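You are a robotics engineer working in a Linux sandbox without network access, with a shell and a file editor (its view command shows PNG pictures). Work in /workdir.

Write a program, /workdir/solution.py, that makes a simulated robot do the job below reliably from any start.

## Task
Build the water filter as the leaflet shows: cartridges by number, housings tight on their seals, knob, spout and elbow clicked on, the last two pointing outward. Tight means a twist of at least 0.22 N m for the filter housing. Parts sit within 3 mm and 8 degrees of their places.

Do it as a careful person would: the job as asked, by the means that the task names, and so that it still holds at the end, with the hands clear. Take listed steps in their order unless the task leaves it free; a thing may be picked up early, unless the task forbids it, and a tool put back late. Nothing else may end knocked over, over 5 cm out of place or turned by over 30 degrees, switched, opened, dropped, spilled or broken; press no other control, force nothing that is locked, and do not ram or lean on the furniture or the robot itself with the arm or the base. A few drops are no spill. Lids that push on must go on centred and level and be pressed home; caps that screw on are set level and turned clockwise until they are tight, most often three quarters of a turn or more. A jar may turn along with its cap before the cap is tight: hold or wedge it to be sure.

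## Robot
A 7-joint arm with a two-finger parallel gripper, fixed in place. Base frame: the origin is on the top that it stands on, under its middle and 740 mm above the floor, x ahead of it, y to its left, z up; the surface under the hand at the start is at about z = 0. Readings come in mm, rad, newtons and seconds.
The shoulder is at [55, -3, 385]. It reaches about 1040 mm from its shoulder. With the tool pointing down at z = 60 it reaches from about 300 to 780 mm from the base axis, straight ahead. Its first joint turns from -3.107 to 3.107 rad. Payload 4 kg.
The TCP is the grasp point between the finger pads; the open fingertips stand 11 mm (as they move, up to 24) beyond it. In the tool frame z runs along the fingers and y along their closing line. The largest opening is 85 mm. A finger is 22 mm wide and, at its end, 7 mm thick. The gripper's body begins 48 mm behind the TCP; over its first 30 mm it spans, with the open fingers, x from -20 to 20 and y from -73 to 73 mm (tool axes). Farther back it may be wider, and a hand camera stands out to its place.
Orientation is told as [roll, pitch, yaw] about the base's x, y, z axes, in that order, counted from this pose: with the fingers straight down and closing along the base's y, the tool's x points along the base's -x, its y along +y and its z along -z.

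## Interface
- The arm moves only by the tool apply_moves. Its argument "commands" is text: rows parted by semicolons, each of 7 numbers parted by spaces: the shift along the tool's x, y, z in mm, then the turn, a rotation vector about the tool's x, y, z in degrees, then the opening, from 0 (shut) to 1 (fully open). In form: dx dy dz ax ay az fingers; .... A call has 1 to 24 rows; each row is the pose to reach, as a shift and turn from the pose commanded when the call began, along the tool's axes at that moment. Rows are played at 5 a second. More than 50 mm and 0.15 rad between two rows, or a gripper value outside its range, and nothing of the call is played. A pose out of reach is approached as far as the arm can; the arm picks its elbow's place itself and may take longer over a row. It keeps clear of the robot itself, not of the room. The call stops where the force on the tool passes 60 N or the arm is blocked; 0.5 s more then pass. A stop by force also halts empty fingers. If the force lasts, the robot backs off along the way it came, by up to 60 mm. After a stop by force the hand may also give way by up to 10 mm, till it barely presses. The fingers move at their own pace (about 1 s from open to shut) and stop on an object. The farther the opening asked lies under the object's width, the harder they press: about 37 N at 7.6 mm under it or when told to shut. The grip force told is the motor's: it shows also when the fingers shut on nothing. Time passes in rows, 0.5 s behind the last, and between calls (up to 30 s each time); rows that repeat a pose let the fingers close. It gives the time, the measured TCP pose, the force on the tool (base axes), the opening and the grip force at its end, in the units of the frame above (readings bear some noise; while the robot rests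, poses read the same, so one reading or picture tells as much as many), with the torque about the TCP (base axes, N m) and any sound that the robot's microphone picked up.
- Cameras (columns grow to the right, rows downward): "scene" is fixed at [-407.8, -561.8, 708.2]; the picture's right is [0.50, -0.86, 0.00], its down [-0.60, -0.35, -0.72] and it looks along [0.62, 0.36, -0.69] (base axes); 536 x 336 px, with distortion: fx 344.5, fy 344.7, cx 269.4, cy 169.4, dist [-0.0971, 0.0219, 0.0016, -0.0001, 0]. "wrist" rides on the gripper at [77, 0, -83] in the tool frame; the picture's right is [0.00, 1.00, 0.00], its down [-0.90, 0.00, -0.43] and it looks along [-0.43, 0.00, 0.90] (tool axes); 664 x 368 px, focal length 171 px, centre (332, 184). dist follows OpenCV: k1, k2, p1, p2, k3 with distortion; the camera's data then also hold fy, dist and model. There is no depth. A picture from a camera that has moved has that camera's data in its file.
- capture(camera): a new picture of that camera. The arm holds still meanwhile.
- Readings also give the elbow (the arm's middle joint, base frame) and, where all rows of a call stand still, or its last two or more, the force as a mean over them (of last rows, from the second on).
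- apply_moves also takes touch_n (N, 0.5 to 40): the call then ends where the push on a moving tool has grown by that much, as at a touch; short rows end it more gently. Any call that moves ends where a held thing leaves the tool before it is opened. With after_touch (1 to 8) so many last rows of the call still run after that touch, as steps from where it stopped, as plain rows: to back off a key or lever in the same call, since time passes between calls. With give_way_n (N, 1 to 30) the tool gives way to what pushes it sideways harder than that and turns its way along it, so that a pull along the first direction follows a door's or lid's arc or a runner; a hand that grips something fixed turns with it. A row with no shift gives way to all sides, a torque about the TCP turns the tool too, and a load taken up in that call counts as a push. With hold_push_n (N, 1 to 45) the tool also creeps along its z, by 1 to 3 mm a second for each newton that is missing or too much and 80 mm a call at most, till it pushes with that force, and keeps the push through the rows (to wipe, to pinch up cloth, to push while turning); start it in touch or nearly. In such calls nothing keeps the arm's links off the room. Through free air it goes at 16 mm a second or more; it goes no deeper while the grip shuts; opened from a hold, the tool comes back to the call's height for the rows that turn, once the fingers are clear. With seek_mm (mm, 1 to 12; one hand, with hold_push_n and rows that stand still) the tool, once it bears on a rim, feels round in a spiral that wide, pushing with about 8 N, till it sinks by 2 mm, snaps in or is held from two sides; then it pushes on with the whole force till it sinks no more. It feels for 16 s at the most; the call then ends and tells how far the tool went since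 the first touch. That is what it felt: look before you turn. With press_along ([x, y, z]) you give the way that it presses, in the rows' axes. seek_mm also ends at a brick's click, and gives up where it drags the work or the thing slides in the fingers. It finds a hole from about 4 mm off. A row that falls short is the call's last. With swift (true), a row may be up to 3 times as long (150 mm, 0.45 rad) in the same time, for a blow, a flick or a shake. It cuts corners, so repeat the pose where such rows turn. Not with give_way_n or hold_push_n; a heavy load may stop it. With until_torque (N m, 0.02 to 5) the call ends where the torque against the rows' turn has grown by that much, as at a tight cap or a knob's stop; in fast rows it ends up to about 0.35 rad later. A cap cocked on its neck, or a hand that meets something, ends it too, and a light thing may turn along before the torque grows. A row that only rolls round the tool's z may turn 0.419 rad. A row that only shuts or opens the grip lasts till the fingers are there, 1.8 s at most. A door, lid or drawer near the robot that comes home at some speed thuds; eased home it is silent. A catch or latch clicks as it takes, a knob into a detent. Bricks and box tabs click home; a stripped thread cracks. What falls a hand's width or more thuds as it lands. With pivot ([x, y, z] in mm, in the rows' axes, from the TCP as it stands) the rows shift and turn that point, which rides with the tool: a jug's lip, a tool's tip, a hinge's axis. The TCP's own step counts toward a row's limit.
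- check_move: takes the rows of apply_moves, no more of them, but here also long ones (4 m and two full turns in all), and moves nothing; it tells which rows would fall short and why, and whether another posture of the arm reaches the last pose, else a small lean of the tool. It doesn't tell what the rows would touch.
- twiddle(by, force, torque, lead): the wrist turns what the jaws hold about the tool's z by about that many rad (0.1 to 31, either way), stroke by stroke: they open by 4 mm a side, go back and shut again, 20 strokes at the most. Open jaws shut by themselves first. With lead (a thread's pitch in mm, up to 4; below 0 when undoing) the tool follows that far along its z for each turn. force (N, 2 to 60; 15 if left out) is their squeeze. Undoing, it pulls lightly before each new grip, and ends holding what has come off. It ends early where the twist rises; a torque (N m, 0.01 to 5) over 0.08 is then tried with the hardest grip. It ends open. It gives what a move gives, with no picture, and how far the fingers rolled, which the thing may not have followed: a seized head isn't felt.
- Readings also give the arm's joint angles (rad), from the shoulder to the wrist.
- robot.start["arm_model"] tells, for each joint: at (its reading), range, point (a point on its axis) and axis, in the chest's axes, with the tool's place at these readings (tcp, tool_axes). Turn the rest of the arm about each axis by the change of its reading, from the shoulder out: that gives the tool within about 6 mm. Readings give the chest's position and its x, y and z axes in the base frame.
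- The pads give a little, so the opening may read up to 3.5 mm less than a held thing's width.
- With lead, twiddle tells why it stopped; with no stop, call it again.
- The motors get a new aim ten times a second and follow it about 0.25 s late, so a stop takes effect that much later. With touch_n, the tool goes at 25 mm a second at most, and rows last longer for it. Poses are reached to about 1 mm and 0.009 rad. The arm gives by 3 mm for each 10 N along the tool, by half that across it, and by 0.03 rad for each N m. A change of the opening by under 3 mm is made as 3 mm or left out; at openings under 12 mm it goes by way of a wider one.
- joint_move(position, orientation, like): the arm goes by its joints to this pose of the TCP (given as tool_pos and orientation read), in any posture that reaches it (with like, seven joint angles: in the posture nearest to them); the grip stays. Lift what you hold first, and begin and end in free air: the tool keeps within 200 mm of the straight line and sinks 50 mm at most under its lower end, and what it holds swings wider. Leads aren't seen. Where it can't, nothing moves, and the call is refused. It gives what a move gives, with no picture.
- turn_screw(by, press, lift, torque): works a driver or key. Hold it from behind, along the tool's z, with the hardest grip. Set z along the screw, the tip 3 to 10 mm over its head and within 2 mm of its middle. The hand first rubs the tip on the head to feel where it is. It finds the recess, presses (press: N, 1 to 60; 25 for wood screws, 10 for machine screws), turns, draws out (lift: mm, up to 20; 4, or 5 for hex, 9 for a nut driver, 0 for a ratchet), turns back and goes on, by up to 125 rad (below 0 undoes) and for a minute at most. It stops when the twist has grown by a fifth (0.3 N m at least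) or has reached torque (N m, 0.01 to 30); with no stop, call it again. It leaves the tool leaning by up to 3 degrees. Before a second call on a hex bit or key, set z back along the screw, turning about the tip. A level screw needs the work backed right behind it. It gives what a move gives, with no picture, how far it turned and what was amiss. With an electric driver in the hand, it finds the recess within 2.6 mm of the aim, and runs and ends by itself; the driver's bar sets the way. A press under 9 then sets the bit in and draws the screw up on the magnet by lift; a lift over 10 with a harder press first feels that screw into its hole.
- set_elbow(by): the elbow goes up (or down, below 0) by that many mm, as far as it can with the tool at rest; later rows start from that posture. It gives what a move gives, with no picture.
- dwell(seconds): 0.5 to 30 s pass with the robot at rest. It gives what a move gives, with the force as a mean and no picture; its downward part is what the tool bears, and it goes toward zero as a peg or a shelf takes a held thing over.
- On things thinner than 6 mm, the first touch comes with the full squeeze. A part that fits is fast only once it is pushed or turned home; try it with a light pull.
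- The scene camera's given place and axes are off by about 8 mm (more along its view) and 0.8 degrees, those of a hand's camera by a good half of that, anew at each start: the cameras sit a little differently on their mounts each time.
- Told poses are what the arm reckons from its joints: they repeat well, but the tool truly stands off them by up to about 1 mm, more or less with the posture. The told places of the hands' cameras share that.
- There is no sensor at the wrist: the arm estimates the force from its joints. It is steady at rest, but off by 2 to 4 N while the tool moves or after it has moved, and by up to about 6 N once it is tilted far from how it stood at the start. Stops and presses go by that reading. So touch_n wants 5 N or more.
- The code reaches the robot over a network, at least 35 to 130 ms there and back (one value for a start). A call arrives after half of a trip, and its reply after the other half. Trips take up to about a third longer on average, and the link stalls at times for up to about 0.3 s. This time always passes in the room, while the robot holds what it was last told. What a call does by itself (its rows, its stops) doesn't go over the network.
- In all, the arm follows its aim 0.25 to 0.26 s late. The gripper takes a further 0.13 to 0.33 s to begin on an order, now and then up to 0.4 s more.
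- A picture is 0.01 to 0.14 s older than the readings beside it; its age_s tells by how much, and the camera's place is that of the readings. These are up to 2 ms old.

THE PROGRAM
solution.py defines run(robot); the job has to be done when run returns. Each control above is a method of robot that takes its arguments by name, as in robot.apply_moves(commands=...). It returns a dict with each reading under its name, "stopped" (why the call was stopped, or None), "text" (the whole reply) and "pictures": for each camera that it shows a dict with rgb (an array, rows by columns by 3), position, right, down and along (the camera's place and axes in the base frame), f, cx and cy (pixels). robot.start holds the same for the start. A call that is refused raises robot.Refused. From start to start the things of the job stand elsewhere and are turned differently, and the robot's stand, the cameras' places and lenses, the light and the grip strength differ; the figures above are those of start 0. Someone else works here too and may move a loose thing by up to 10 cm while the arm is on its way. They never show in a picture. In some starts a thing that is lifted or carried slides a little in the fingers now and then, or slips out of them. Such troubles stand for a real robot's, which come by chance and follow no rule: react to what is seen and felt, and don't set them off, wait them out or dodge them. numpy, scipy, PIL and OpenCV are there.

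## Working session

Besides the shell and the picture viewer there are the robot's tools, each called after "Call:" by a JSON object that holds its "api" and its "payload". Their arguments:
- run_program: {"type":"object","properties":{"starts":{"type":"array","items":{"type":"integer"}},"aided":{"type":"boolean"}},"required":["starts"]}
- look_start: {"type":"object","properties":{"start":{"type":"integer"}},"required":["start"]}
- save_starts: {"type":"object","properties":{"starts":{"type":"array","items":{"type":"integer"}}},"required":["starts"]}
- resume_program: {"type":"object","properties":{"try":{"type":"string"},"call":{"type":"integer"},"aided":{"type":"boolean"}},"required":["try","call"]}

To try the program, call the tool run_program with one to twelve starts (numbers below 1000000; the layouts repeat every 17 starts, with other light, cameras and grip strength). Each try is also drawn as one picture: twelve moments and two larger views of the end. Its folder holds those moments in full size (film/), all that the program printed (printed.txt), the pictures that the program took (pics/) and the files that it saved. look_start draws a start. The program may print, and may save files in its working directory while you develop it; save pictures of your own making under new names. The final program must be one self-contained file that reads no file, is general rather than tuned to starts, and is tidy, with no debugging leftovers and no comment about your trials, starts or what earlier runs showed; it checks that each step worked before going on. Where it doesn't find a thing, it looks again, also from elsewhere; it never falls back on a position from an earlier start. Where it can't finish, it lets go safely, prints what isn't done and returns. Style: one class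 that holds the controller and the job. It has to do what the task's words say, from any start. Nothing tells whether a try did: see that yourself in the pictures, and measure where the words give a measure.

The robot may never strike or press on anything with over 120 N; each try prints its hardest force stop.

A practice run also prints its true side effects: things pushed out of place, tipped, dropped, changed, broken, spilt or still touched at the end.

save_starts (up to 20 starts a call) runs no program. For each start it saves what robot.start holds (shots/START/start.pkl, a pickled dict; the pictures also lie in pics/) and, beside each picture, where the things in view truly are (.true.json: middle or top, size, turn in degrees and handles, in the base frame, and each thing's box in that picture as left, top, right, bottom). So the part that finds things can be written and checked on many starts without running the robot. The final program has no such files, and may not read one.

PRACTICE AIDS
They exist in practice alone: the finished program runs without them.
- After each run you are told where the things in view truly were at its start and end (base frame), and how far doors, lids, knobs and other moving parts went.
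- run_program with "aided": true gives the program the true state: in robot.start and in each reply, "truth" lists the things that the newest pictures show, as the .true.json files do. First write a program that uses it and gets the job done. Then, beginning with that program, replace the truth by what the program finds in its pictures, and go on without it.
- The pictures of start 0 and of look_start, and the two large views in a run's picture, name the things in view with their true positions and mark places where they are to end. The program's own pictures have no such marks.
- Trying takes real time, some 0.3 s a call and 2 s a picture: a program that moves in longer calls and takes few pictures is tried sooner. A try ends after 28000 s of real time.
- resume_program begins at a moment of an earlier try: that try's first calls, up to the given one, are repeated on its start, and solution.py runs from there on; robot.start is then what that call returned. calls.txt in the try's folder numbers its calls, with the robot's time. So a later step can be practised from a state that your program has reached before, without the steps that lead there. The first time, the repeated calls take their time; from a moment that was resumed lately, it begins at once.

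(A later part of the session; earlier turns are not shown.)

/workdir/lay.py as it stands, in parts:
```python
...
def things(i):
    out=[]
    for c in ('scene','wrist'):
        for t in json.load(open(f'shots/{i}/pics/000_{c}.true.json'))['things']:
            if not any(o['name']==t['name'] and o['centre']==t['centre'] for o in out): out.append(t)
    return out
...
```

View /workdir/v/lay0.png

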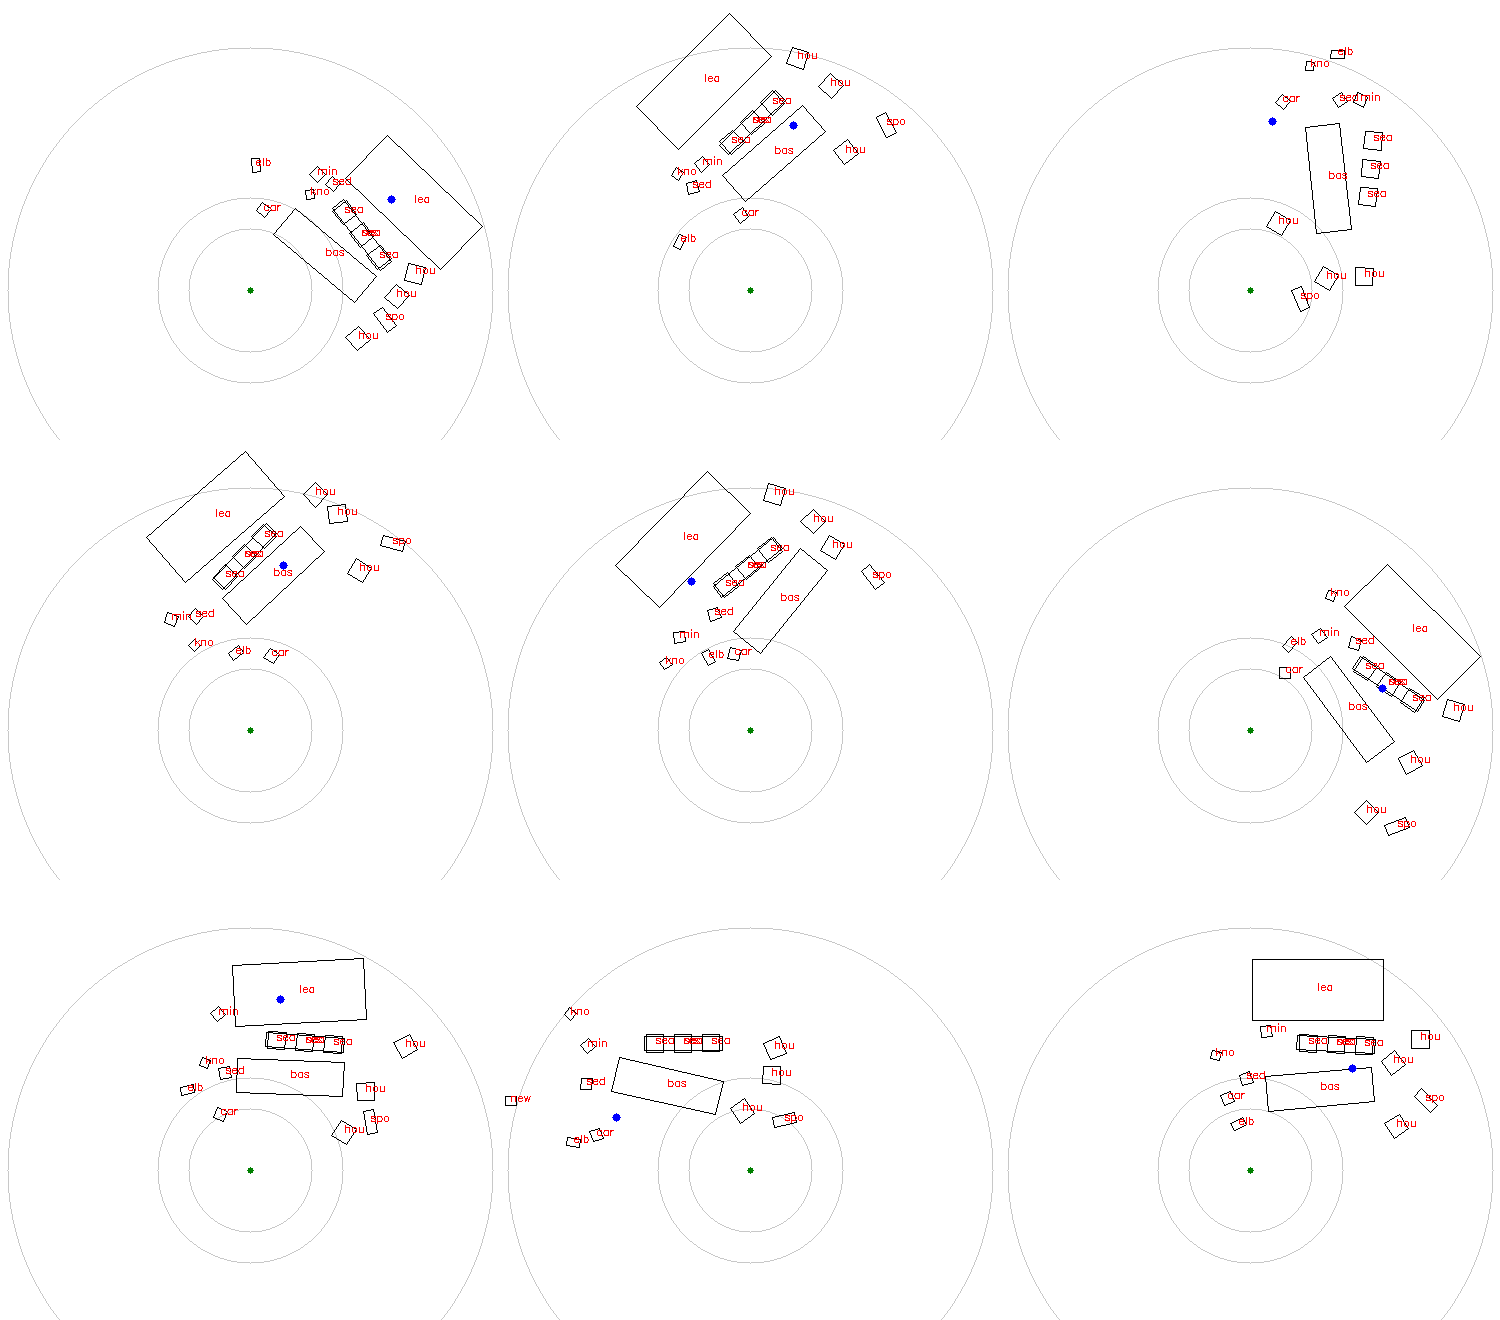

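View /workdir/v/lay1.png

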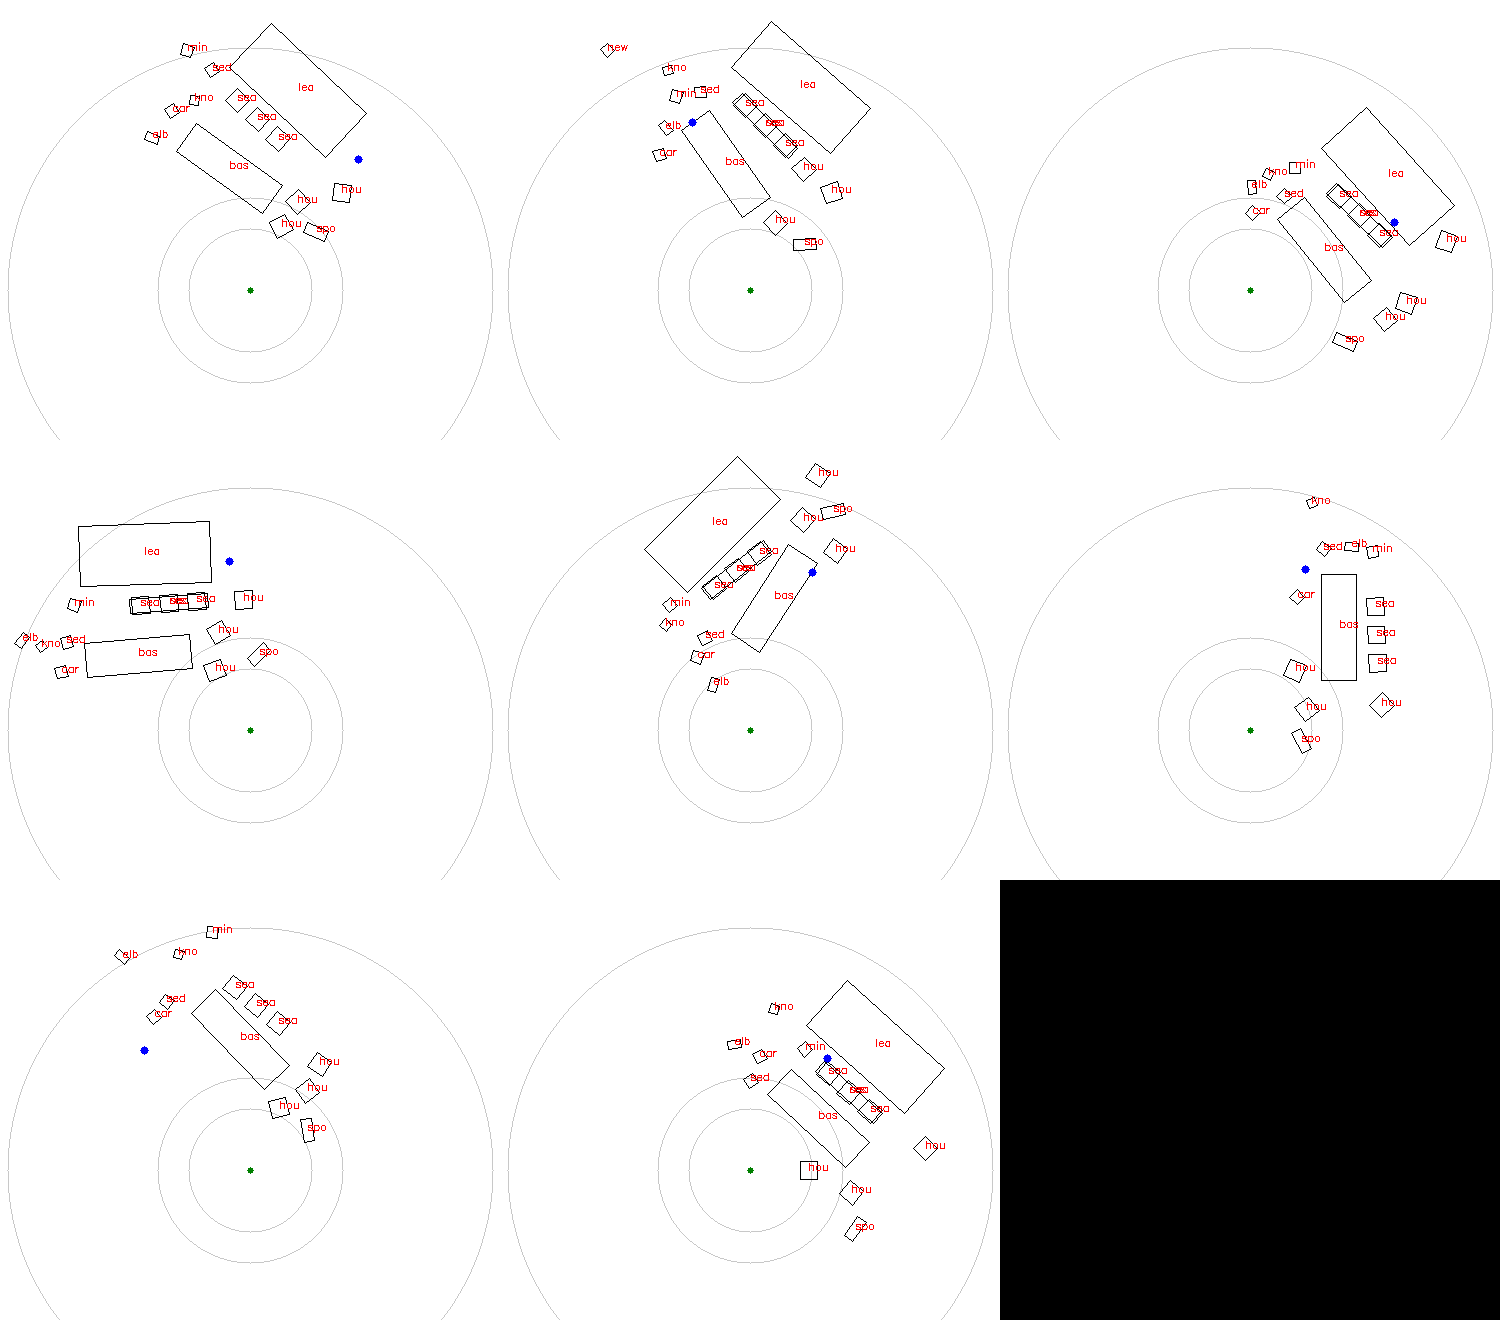

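```bash
cd /workdir; mkdir -p dev; cat > dev/lib0.py <<'E'
import numpy as np, cv2, pickle, time
from scipy.spatial.transform import Rotation as Rot
R0=np.diag([-1.,1.,-1.])
def rz(a): return Rot.from_rotvec([0,0,a]).as_matrix()
def down(yaw): return rz(yaw)@R0
CAM_P=np.array([77.,0,-83.]); CAM_R=np.array([[0,1,0],[-0.9032,0,-0.4291],[-0.4291,0,0.9032]]).T
class Arm:
    def __init__(s,robot):
        s.r=robot; s.last=robot.start; s.sync(); s.g=min(1,robot.start['finger_gap']/85); s.log=[]
    def meas(s):
        return np.array(s.last['tool_pos'],float), Rot.from_euler('xyz',s.last['orientation']).as_matrix()@R0
    def sync(s): s.p,s.R=s.meas()
    def rows(s,poses):
        out=[]
        for p,R,g in poses:
            d=s.R.T@(np.asarray(p)-s.p); a=np.degrees(Rot.from_matrix(s.R.T@R).as_rotvec())
            out.append(' '.join('%.3f'%v for v in (*d,*a,g)))
        return '; '.join(out)
    def play(s,poses,**k):
        s.last=s.r.apply_moves(commands=s.rows(poses),**k)
        s.p,s.R,s.g=np.array(poses[-1][0],float),poses[-1][1],poses[-1][2]
        if s.last['stopped'] or np.linalg.norm(s.meas()[0]-s.p)>8:
            print('STOP/short',s.last['text']); s.sync()
        return s.last
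    def line(s,p,R=None,g=None,step=40,astep=0.14,**k):
        p=np.asarray(p,float); R=s.R if R is None else R; g=s.g if g is None else g
        rv=Rot.from_matrix(s.R.T@R).as_rotvec()
        n=int(max(1,np.ceil(np.linalg.norm(p-s.p)/step),np.ceil(np.linalg.norm(rv)/astep)))
        poses=[(s.p+(p-s.p)*i/n,s.R@Rot.from_rotvec(rv*i/n).as_matrix(),g) for i in range(1,n+1)]
        for i in range(0,n,20):
            r=s.play(poses[i:i+20],**k)
            if r['stopped']: break
        return s.last
    def jm(s,p,R,like=None):
        o=Rot.from_matrix(R@R0.T).as_euler('xyz')
        k={} if like is None else {'like':[float(x) for x in like]}
        s.last=s.r.joint_move(position=[float(x) for x in p],orientation=[float(x) for x in o],**k)
        s.p,s.R=np.array(p,float),R
        return s.last
    def cap(s,tag,cam='wrist'):
        r=s.r.capture(camera=cam); s.log.append((tag,r)); return r
    def dump(s,name='log.pkl'): pickle.dump(s.log,open(name,'wb'))
def cam_pose(eye,target,up=(0,0,1),flip=False):
    z=np.asarray(target,float)-eye; z/=np.linalg.norm(z)
    x=np.cross(z,up); x/=np.linalg.norm(x); y=np.cross(z,x)
    if flip: x,y=-x,-y
    R=np.array([x,y,z]).T@CAM_R.T
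    R=Rot.from_matrix(R).as_matrix()
    return eye-R@CAM_P,R
E
cat > dev/e1.py <<'E'
def run(robot):
    a=Arm(robot)
    T=robot.start['truth']
    print(T)
    T=T['things'] if isinstance(T,dict) else T
    g=lambda n:[t for t in T if t['name']==n]
    L=g('leaflet')[0]; c=np.array(L['centre']); Rl=rz(np.radians(L['yaw']))
    t0=time.time()
    r=a.line(a.p+[0,0,60]); print(r['text'], r.keys(), r['pictures'].keys(), time.time()-t0)
    r=robot.check_move(commands='0 0 400 0 0 0 1; 0 -900 400 0 0 0 1'); print(r)
    for u,h,d in ((0,150,260),(-110,200,170),(0,200,170),(110,200,170),(110,110,190),(0,110,190),(-110,110,190)):
        tgt=np.array([c[0],c[1],0])+Rl@np.array([u,-96+h*0.53,h])
        n=Rl@np.array([0,-np.cos(np.radians(45)),np.sin(np.radians(45))])
        if h<120: n=Rl@np.array([0,-np.cos(np.radians(55)),np.sin(np.radians(55))])
        p,R=cam_pose(tgt+n*d,tgt+[0,0,40])
        try:
            r=a.jm(p,R); print(r['text'])
        except robot.Refused as e: print('refused',e); continue
        r=a.cap('leaf')
    print(r['text'])
    a.dump()
E
cat dev/lib0.py dev/e1.py > solution.py; grep -A16 -e '--- 8' lay.txt
```

```text
--- 8 base [258.0, -225.0, 34.0] -85.0 robot in base [-247. -237.]
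  water filter base    [ 258. -225.   34.] [340.0, 110.0, 68.0] -85.0 0 r=342 rel [0. 0.] {}
  housing seal         [ 405. -186.   19.] [55.0, 55.0, 5.0] -93.0 0 r=445 rel [-26. 150.] {}
  sediment cartridge   [292.  12.  50.] [35.0, 35.0, 100.0] -72.0 0 r=292 rel [-233.   55.] {}
  housing seal         [ 401. -276.   19.] [55.0, 55.0, 5.0] -93.0 0 r=486 rel [ 63. 138.] {}
  carbon cartridge     [229.  71.  50.] [35.0, 35.0, 100.0] -159.0 0 r=239 rel [-297.   -3.] {}
  housing seal         [ 397. -366.   19.] [55.0, 55.0, 5.0] -93.0 0 r=539 rel [153. 126.] {}
  mineral cartridge    [443. -52.  50.] [35.0, 35.0, 100.0] -172.0 0 r=446 rel [-156.  199.] {}
  filter housing       [ 140. -470.   58.] [56.0, 56.0, 115.0] -57.0 0 r=490 rel [ 234. -139.] {}
  filter housing       [ 343. -459.   58.] [56.0, 56.0, 115.0] -52.0 0 r=573 rel [241.  64.] {}
  filter housing       [ 417. -545.   58.] [56.0, 56.0, 115.0] -180.0 0 r=686 rel [333. 131.] {}
  gooseneck spout      [ 222. -563.   65.] [73.0, 34.0, 130.0] -136.0 0 r=605 rel [334. -65.] {}
  inlet elbow          [147.  37.  18.] [43.0, 26.0, 36.0] -62.0 0 r=151 rel [-271.  -88.] {}
  flow knob            [366. 109.  13.] [28.0, 28.0, 26.0] 77.0 0 r=381 rel [-323.  137.] {}
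  seal rest            [ 401. -276.    8.] [250.0, 44.0, 16.0] -93.0 0 r=486 rel [ 63. 138.] {}
  leaflet              [ 576. -217.  133.] [420.0, 193.0, 265.0] -90.0 0 r=615 rel [ 20. 317.] {}
--- 9 base [389.0, 65.0, 34.0] -126.0 robot in base [ 281. -277.]
```

Call:
{"api": "run_program", "payload": {"starts": [0], "aided": true}}

```text
start 0: the program ran to its end; ended at 18 s after 15 calls; force stops 0; side effects: none; picture: runs/002_start0/film.png
truly, at the start (base frame, mm): water filter base middle [110.0, -240.0, 34.0], turned -130.0 degrees; housing seal middle [247.0, -303.0, 19.0], turned -142.0 degrees; sediment cartridge middle [339.0, -265.0, 50.0], turned -129.0 degrees; housing seal middle [176.0, -358.0, 19.0], turned -142.0 degrees; carbon cartridge middle [256.0, -44.0, 50.0], turned 142.0 degrees; housing seal middle [105.0, -413.0, 19.0], turned -142.0 degrees; mineral cartridge middle [369.0, -216.0, 50.0], turned 47.0 degrees; filter housing middle [-155.0, -346.0, 58.0], turned -48.0 degrees; filter housing middle [-21.0, -470.0, 58.0], turned -131.0 degrees; filter housing middle [52.0, -528.0, 58.0], turned -102.0 degrees; gooseneck spout middle [-95.0, -432.0, 65.0], turned 36.0 degrees; inlet elbow middle [399.0, -18.0, 18.0], turned 4.0 degrees; flow knob middle [305.0, -192.0, 13.0], turned -85.0 degrees; leaflet middle [280.0, -525.0, 133.0], turned -134.0 degrees; seal rest middle [176.0, -358.0, 8.0], turned -142.0 degrees
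truly, at the end (base frame, mm): water filter base middle [110.0, -240.0, 34.0], turned -130.0 degrees; housing seal middle [247.0, -303.0, 19.0], turned -142.0 degrees; sediment cartridge middle [339.0, -265.0, 50.0], turned -129.0 degrees; housing seal middle [176.0, -358.0, 19.0], turned -142.0 degrees; housing seal middle [105.0, -413.0, 19.0], turned -142.0 degrees; mineral cartridge middle [369.0, -216.0, 50.0], turned 47.0 degrees; filter housing middle [-155.0, -346.0, 58.0], turned -48.0 degrees; filter housing middle [-21.0, -470.0, 58.0], turned -131.0 degrees; filter housing middle [52.0, -528.0, 58.0], turned -102.0 degrees; gooseneck spout middle [-95.0, -432.0, 65.0], turned 36.0 degrees; inlet elbow middle [399.0, -18.0, 18.0], turned 4.0 degrees; leaflet middle [280.0, -525.0, 133.0], turned -134.0 degrees; seal rest middle [176.0, -358.0, 8.0], turned -142.0 degrees
, 133.0], 'size': [420.0, 193.0, 265.0], 'yaw': -134.0, 'tilt': 0, 'foot_top_z': [0.0, 265.0]}, {'name': 'seal rest', 'centre': [176.0, -358.0, 8.0], 'size': [250.0, 44.0, 16.0], 'yaw': -142.0, 'tilt': 0, 'foot_top_z': [0.0, 16.0]}], 'pictures': {}}
time_s: 7.7
tool_pos: [182.0, -431.0, 241.0]
orientation: [0.018, 1.347, 2.391]
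force: [5.3, -4.0, 1.1]
moment: [0.45, 0.82, -0.34]
finger_gap: 85.3
finger_force: 0.1
joint angles: [-2.311, 1.112, -0.428, 2.491, -2.065, 1.138, -2.585]
elbow: [-197.9, -274.1, 573.1]
chest position: [-0.1, -0.0, 384.9]
chest axes: [[1.0, 0.0, 0.0], [0.0, 1.0, 0.0], [0.0, 0.0, 1.0]]
time_s: 10.1
tool_pos: [328.5, -418.8, 231.7]
orientation: [0.018, 1.424, 2.393]
force: [2.6, -4.6, -0.5]
moment: [0.27, 0.45, -0.18]
finger_gap: 85.3
finger_force: 0.0
joint angles: [-1.969, 1.501, -0.78, 2.531, -2.567, 1.412, -2.035]
elbow: [-109.1, -383.9, 418.1]
chest position: [-0.1, -0.0, 384.9]
chest axes: [[1.0, 0.0, 0.0], [0.0, 1.0, 0.0], [0.0, 0.0, 1.0]]
time_s: 12.1
tool_pos: [251.6, -497.8, 231.8]
orientation: [0.019, 1.429, 2.396]
force: [5.8, -4.6, 0.2]
moment: [0.41, 0.69, -0.34]
finger_gap: 85.3
finger_force: 0.1
joint angles: [-2.227, 1.318, -0.717, 2.309, -2.302, 1.019, -2.419]
elbow: [-193.1, -318.1, 494.0]
chest position: [-0.1, -0.0, 384.9]
chest axes: [[1.0, 0.0, 0.0], [0.0, 1.0, 0.0], [0.0, 0.0, 1.0]]
time_s: 14.1
tool_pos: [175.1, -576.9, 232.4]
orientation: [-0.002, 1.43, 2.374]
force: [4.2, -4.7, 0.1]
moment: [0.51, 0.66, -0.22]
finger_gap: 85.3
finger_force: 0.1
joint angles: [-2.389, 1.293, -0.77, 2.025, -1.965, 0.745, -2.826]
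elbow: [-239.9, -269.8, 505.0]
chest position: [-0.1, -0.0, 384.9]
chest axes: [[1.0, 0.0, 0.0], [0.0, 1.0, 0.0], [0.0, 0.0, 1.0]]
time_s: 15.3
tool_pos: [132.9, -536.5, 163.2]
orientation: [0.002, 1.206, 2.374]
force: [5.8, -3.6, -0.3]
moment: [0.38, 0.68, -0.33]
finger_gap: 85.3
finger_force: 0.0
joint angles: [-2.436, 1.244, -0.667, 2.08, -1.969, 0.625, -2.81]
elbow: [-247.0, -253.1, 523.2]
chest position: [-0.1, -0.0, 384.9]
chest axes: [[1.0, 0.0, 0.0], [0.0, 1.0, 0.0], [0.0, 0.0, 1.0]]
time_s: 17.4
tool_pos: [209.8, -457.1, 163.5]
orientation: [0.005, 1.199, 2.381]
force: [3.8, -3.6, 0.9]
moment: [0.46, 0.68, -0.41]
finger_gap: 85.3
finger_force: 0.1
joint angles: [-2.255, 1.269, -0.583, 2.384, -2.356, 0.941, -2.388]
elbow: [-197.9, -306.9, 514.1]
chest position: [-0.1, -0.0, 384.9]
chest axes: [[1.0, 0.0, 0.0], [0.0, 1.0, 0.0], [0.0, 0.0, 1.0]]
refused it found no way there; nothing moved
taken
```

```bash
cd /workdir; ls -R runs/002_start0; cut -c1-900 runs/002_start0/printed.txt | head -20; cat runs/002_start0/calls.txt | cut -c1-200
```

```text
runs/002_start0:
calls.txt
film
film.png
log.pkl
pics
printed.txt
solution.py

runs/002_start0/film:
00_0s.png
01_0s.png
02_8s.png
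03_8s.png
04_8s.png
05_8s.png
06_14s.png
07_14s.png
08_14s.png
09_14s.png
10_18s.png
11_18s.png

runs/002_start0/pics:
000_scene.json
000_scene.png
000_wrist.json
000_wrist.png
005_wrist.json
005_wrist.png
007_wrist.json
007_wrist.png
009_wrist.json
009_wrist.png
012_wrist.json
012_wrist.png
014_wrist.json
014_wrist.png
016_wrist.json
016_wrist.png
[{'name': 'water filter base', 'centre': [110.0, -240.0, 34.0], 'size': [340.0, 110.0, 68.0], 'yaw': -130.0, 'tilt': 0, 'foot_top_z': [0.0, 68.0]}, {'name': 'housing seal', 'centre': [247.0, -303.0, 19.0], 'size': [55.0, 55.0, 5.0], 'yaw': -142.0, 'tilt': 0, 'foot_top_z': [16.0, 21.0]}, {'name': 'sediment cartridge', 'centre': [339.0, -265.0, 50.0], 'size': [35.0, 35.0, 100.0], 'yaw': -129.0, 'tilt': 0, 'foot_top_z': [0.0, 100.0]}, {'name': 'housing seal', 'centre': [176.0, -358.0, 19.0], 'size': [55.0, 55.0, 5.0], 'yaw': -142.0, 'tilt': 0, 'foot_top_z': [16.0, 21.0]}, {'name': 'carbon cartridge', 'centre': [256.0, -44.0, 50.0], 'size': [35.0, 35.0, 100.0], 'yaw': 142.0, 'tilt': 0, 'foot_top_z': [0.0, 100.0]}, {'name': 'housing seal', 'centre': [105.0, -413.0, 19.0], 'size': [55.0, 55.0, 5.0], 'yaw': -142.0, 'tilt': 0, 'foot_top_z': [16.0, 21.0]}, {'name': 'mineral cartridge', 'centre': 
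time_s: 1.0
tool_pos: [291.6, -451.6, 348.5]
orientation: [-0.002, 0.0, 0.002]
force: [0.1, 0.9, 1.5]
moment: [-0.09, 0.0, -0.15]
finger_gap: 85.3
finger_force: 0.0
joint angles: [-1.063, 0.511, 0.059, 1.361, -0.03, 1.267, -2.016]
elbow: [156.1, -183.0, 751.0]
joints allow a turn about the tool's z of: [1.745, -5.934]
chest position: [-0.1, -0.0, 384.9]
chest axes: [[1.0, 0.0, 0.0], [0.0, 1.0, 0.0], [0.0, 0.0, 1.0]] dict_keys(['stopped', 'text', 'time_s', 'tool_pos', 'orientation', 'force', 'moment', 'finger_gap', 'finger_force', 'joint angles', 'elbow', "joints allow a turn about the tool's z of", 'chest position', 'chest axes', 'truth', 'pictures']) dict_keys([]) 0.4200115203857422
{'stopped': None, 'text': 'would fall short: row 2 (row 2: joint 4 at its end (1 is at the shoulder); short by 665.0 mm and 0.0 rad; no clear posture reaches the last pose from here)', 'would fall short': 'row 2 (row 2: joint 4 at its end (1 is at the shoulder); short by 665.0 mm and 0.0 rad; no clear posture reaches the last pose from here)', 'truth': [{'name': 'water filter base', 'centre': [110.0, -240.0, 34.0], 'size': [340.0, 110.0, 68.0], 'yaw': -130.0, 'tilt': 0, 'foot_top_z': [0.0, 68.0]}, {'name': 'housing seal', 'centre': [247.0, -303.0, 19.0], 'size': [55.0, 55.0, 5.0], 'yaw': -142.0, 'tilt': 0, 'foot_top_z': [16.0, 21.0]}, {'name': 'sediment cartridge', 'centre': [339.0, -265.0, 50.0], 'size': [35.0, 35.0, 100.0], 'yaw': -129.0, 'tilt': 0, 'foot_top_z': [0.0, 100.0]}, {'name': 'housing seal', 'centre': [176.0, -358.0, 19.0], 'size': [55.0, 55.0, 5.0], 'yaw': -142.0, 'tilt': 0
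time_s: 7.7
tool_pos: [182.0, -431.0, 241.0]
orientation: [0.018, 1.347, 2.391]
force: [5.3, -4.0, 1.1]
moment: [0.45, 0.82, -0.34]
finger_gap: 85.3
1 1.0 s apply_moves
2 1.1 s check_move
3 7.7 s joint_move
4 7.8 s capture
5 10.1 s joint_move
6 10.2 s capture
7 12.1 s joint_move
8 12.2 s capture
9 14.1 s joint_move
10 14.2 s capture
11 15.3 s joint_move
12 15.4 s capture
13 17.4 s joint_move
14 17.5 s capture
```

View /workdir/runs/002_start0/film.png

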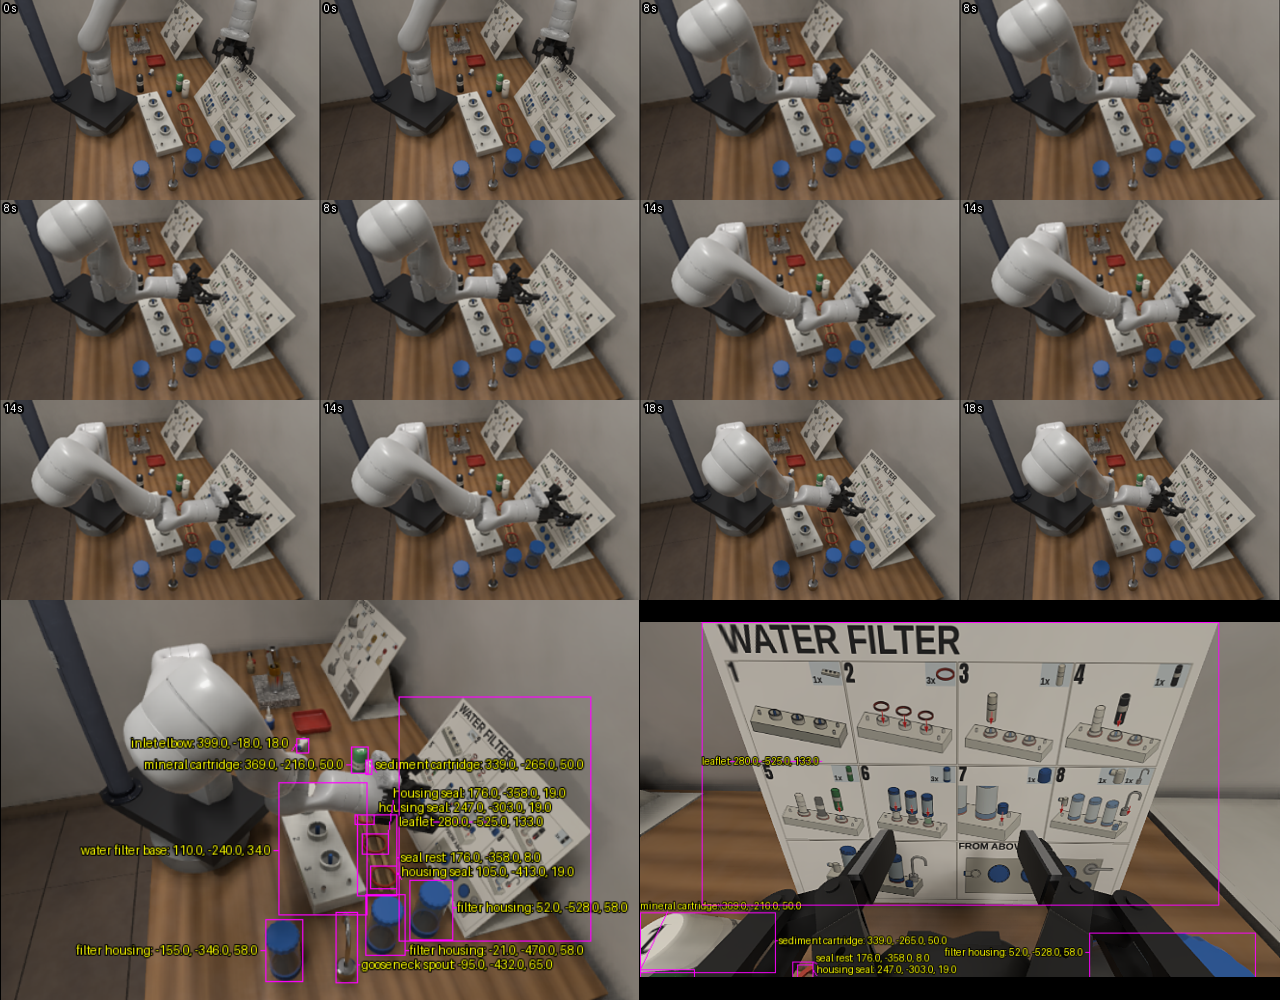

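```bash
cd /workdir; python3 -c "
import cv2,numpy as np
d='runs/002_start0/pics/'
ims=[cv2.imread(d+n+'_wrist.png') for n in ('005','007','009','012','014','016')]
cv2.imwrite('v/a.png',cv2.resize(ims[5][:300,60:610],None,fx=3,fy=3,interpolation=cv2.INTER_CUBIC))
cv2.imwrite('v/b.png',cv2.resize(ims[4][:300,0:550],None,fx=3,fy=3,interpolation=cv2.INTER_CUBIC))
"
```

```text
(no output)
```

View /workdir/v/a.png

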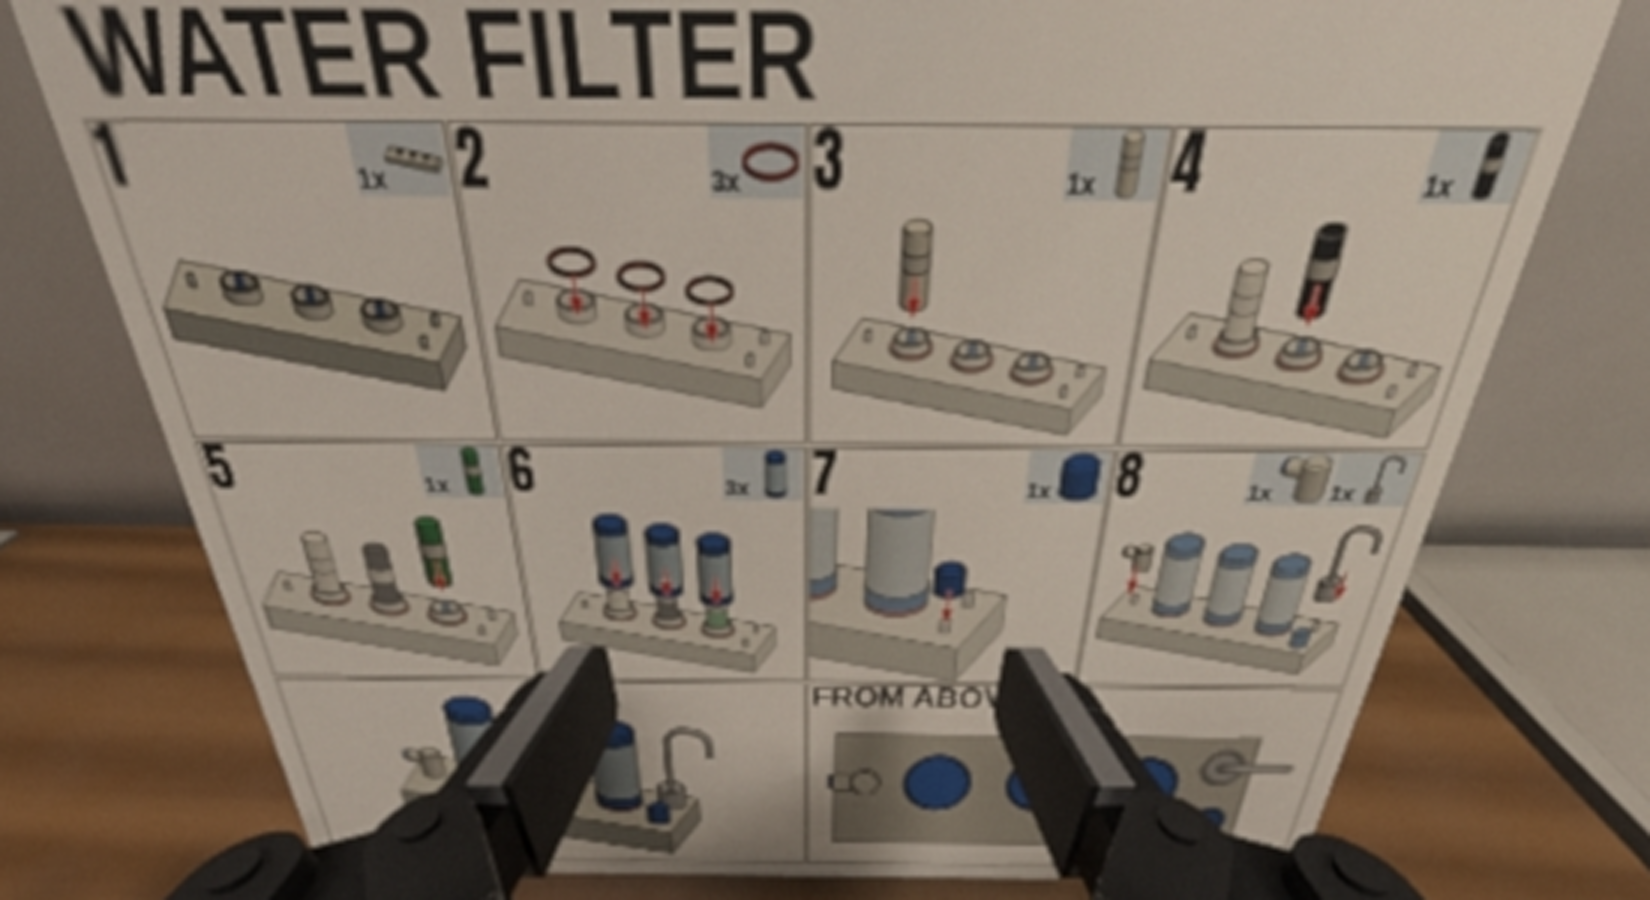

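View /workdir/v/b.png

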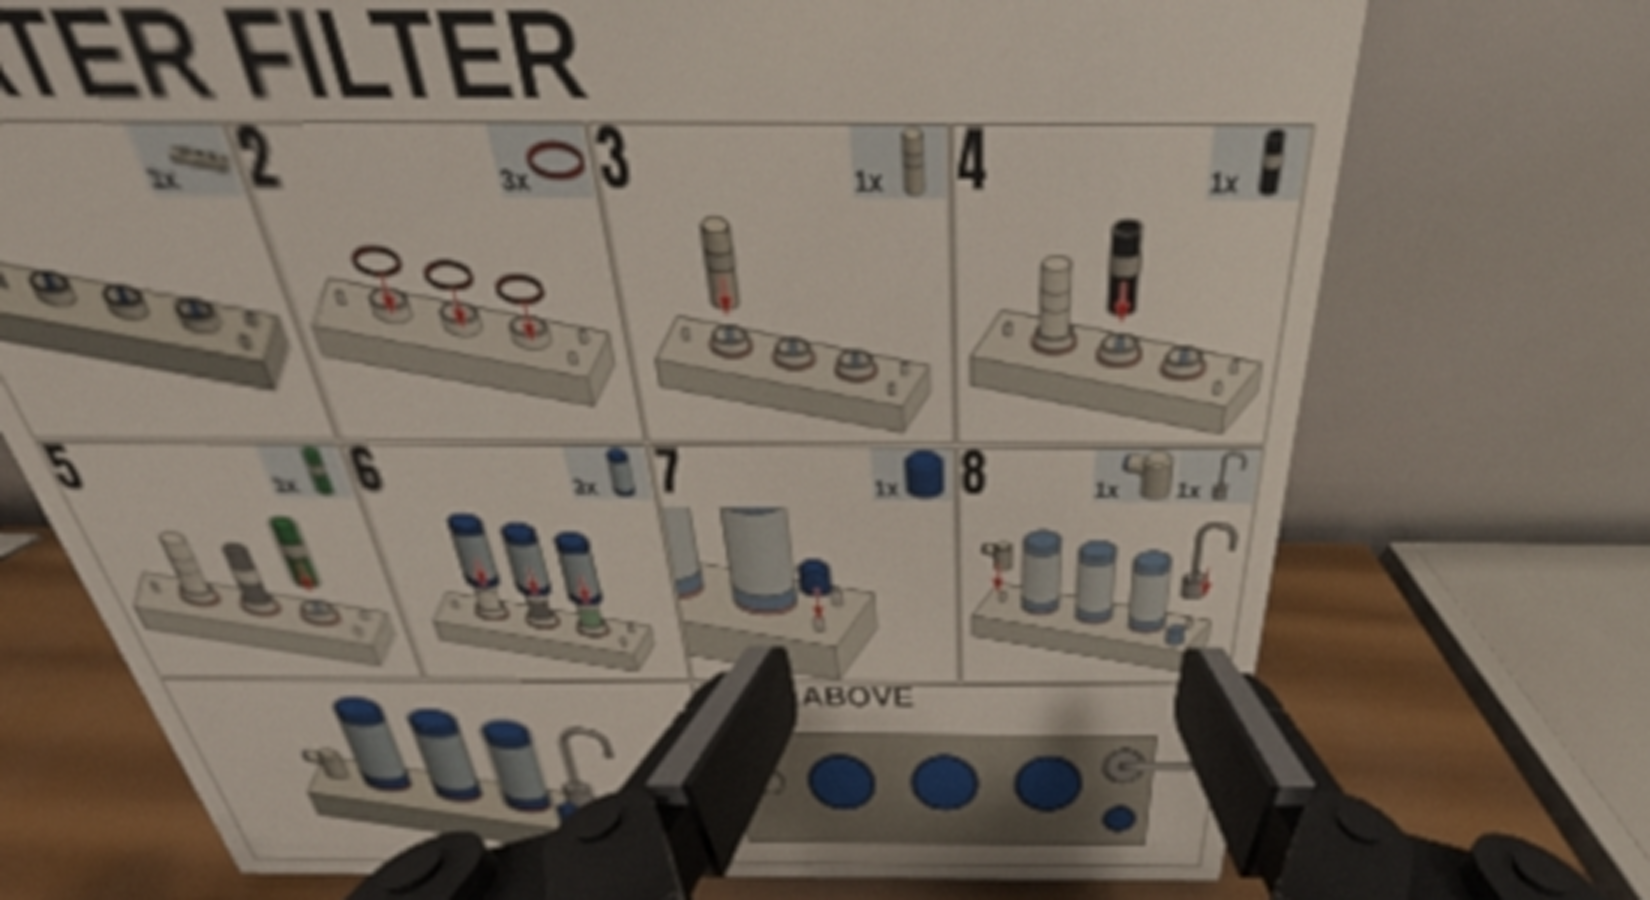

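```bash
cd /workdir; python3 -c "
import pickle,numpy as np
from lay import things
for i in range(17):
    s=pickle.load(open(f'shots/{i}/start.pkl','rb')); m=s['arm_model']
    T=things(i); b=T[0]; a=np.radians(b['yaw']);u=np.array([np.cos(a),np.sin(a)])
    d=lambda p:int(np.hypot(p[0]-60,p[1]))
    print(i,m['point'][0],'base',[d(np.array(b['centre'][:2])+u*k) for k in(-145,-80,0,80,145)],[(t['name'].split()[-1][:4],d(t['centre'])) for t in T[1:] if t['name'] not in('leaflet','seal rest','new cartridge')])
"
cat > dev/e2.py <<'E'
def run(robot):
    a=Arm(robot)
    T=robot.start['truth']
    g=lambda n:[t for t in T if t['name']==n]
    B=g('water filter base')[0]; bc=np.array(B['centre'])*[1,1,0]; by=np.radians(B['yaw']); Rb=rz(by)
    def go(p,yaw):
        az=np.arctan2(p[1],p[0]-60); j7=(yaw-az)%(2*np.pi)-np.pi
        a.line([a.p[0],a.p[1],max(a.p[2],260)])
        a.jm([p[0],p[1],max(p[2],260)],down(yaw),like=[az,.5,0,1.6,0,1,j7])
        r=a.line(p); print(r['tool_pos'],r['joint angles'])
        a.last=robot.dwell(seconds=0.5)
    for k in range(4):
        yaw=by+k*np.pi/2
        go(bc+[0,0,170]-down(yaw)[:,0]*50,yaw); a.cap('base')
    for u in (-145,-80,0,80,145):
        yaw=by-np.pi/2
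        go(bc+Rb@[u,0,90]-down(yaw)[:,0]*60,yaw); a.cap('basec')
    a.cap('scene','scene')
    S=g('housing seal')[1]
    for dx in (0,70):
        yaw=by+np.pi/2+0.5
        go(np.array(S['centre'])*[1,1,0]+[0,0,85]-down(yaw)[:,0]*dx,yaw); a.cap('seal')
    for n,i,z in (('gooseneck spout',0,150),('filter housing',0,140),('inlet elbow',0,70),('flow knob',0,120),('carbon cartridge',0,190)):
        t=g(n)[i]; c=np.array(t['centre'])*[1,1,0]
        az=np.arctan2(c[1],c[0]-60)
        for yaw,dx in ((az+1.57,70),(az-1.57,0),(az+0.5,-10 if n in('gooseneck spout','filter housing') else 40)):
            try: go(c+[0,0,z]-down(yaw)[:,0]*dx,yaw); a.cap(n)
            except robot.Refused as e: print(e)
    a.dump()
E
cat dev/lib0.py dev/e2.py > solution.py
```

```text
0 [60.0, 0.0, -128.3] base [192, 205, 245, 301, 353] [('seal', 356), ('cart', 384), ('seal', 376), ('cart', 200), ('seal', 415), ('cart', 377), ('hous', 407), ('hous', 476), ('hous', 528), ('spou', 458), ('elbo', 339), ('knob', 311)]
1 [60.0, 0.0, -128.3] base [282, 323, 383, 449, 506] [('seal', 417), ('cart', 324), ('seal', 475), ('cart', 180), ('seal', 542), ('cart', 374), ('hous', 489), ('hous', 647), ('hous', 698), ('spou', 640), ('elbo', 242), ('knob', 387)]
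2 [60.0, 0.0, -128.3] base [500, 447, 388, 338, 306] [('seal', 575), ('cart', 618), ('seal', 506), ('cart', 552), ('seal', 446), ('cart', 651), ('hous', 177), ('hous', 247), ('hous', 366), ('spou', 185), ('elbo', 748), ('knob', 683)]
3 [60.0, 0.0, -128.3] base [337, 380, 441, 507, 563] [('seal', 437), ('cart', 348), ('seal', 495), ('cart', 189), ('seal', 561), ('cart', 386), ('hous', 569), ('hous', 690), ('hous', 724), ('spou', 705), ('elbo', 191), ('knob', 275)]
4 [60.0, 0.0, -128.3] base [240, 294, 366, 440, 502] [('seal', 411), ('cart', 330), ('seal', 460), ('cart', 189), ('seal', 519), ('cart', 327), ('hous', 585), ('hous', 639), ('hous', 698), ('spou', 581), ('elbo', 218), ('knob', 309)]
5 [60.0, 0.0, -128.3] base [258, 276, 316, 368, 418] [('seal', 394), ('cart', 399), ('seal', 452), ('cart', 166), ('seal', 520), ('cart', 327), ('hous', 494), ('hous', 538), ('hous', 651), ('spou', 597), ('elbo', 249), ('knob', 451)]
6 [60.0, 0.0, -128.3] base [241, 243, 268, 313, 358] [('seal', 364), ('cart', 262), ('seal', 389), ('cart', 150), ('seal', 433), ('cart', 450), ('hous', 306), ('hous', 417), ('hous', 600), ('spou', 397), ('elbo', 279), ('knob', 316)]
7 [60.0, 0.0, -128.3] base [471, 409, 336, 265, 214] [('seal', 459), ('cart', 565), ('seal', 405), ('cart', 493), ('seal', 367), ('cart', 618), ('hous', 131), ('hous', 252), ('hous', 338), ('spou', 149), ('elbo', 565), ('knob', 723)]
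8 [60.0, 0.0, -128.3] base [202, 240, 299, 367, 425] [('seal', 391), ('cart', 232), ('seal', 438), ('cart', 183), ('seal', 497), ('cart', 386), ('hous', 476), ('hous', 539), ('hous', 651), ('spou', 585), ('elbo', 94), ('knob', 324)]
9 [60.0, 0.0, -128.3] base [452, 397, 335, 281, 249] [('seal', 548), ('cart', 655), ('seal', 485), ('cart', 569), ('seal', 432), ('cart', 734), ('hous', 175), ('hous', 268), ('hous', 386), ('spou', 246), ('elbo', 529), ('knob', 573)]
10 [60.0, 0.0, -128.3] base [489, 426, 351, 279, 224] [('seal', 530), ('cart', 594), ('seal', 468), ('cart', 471), ('seal', 417), ('cart', 606), ('hous', 175), ('hous', 368), ('hous', 362), ('spou', 194), ('elbo', 531), ('knob', 693)]
11 [60.0, 0.0, -128.3] base [233, 229, 248, 289, 333] [('seal', 372), ('cart', 264), ('seal', 392), ('cart', 186), ('seal', 429), ('cart', 360), ('hous', 460), ('hous', 510), ('hous', 635), ('spou', 378), ('elbo', 269), ('knob', 315)]
12 [60.0, 0.0, -128.3] base [527, 468, 398, 332, 284] [('seal', 485), ('cart', 625), ('seal', 431), ('cart', 615), ('seal', 390), ('cart', 656), ('hous', 171), ('hous', 271), ('hous', 356), ('spou', 183), ('elbo', 763), ('knob', 697)]
13 [60.0, 0.0, -128.3] base [238, 294, 368, 444, 506] [('seal', 411), ('cart', 275), ('seal', 452), ('cart', 241), ('seal', 506), ('cart', 425), ('hous', 580), ('hous', 635), ('hous', 785), ('spou', 692), ('elbo', 144), ('knob', 386)]
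14 [60.0, 0.0, -128.3] base [502, 450, 391, 341, 310] [('seal', 522), ('cart', 570), ('seal', 472), ('cart', 395), ('seal', 437), ('cart', 643), ('hous', 194), ('hous', 182), ('hous', 422), ('spou', 190), ('elbo', 618), ('knob', 694)]
15 [60.0, 0.0, -128.3] base [479, 423, 358, 300, 262] [('seal', 526), ('cart', 547), ('seal', 467), ('cart', 528), ('seal', 418), ('cart', 711), ('hous', 166), ('hous', 266), ('hous', 356), ('spou', 196), ('elbo', 743), ('knob', 669)]
16 [60.0, 0.0, -128.3] base [233, 226, 242, 282, 325] [('seal', 353), ('cart', 225), ('seal', 368), ('cart', 304), ('seal', 404), ('cart', 370), ('hous', 197), ('hous', 351), ('hous', 562), ('spou', 419), ('elbo', 344), ('knob', 460)]
```

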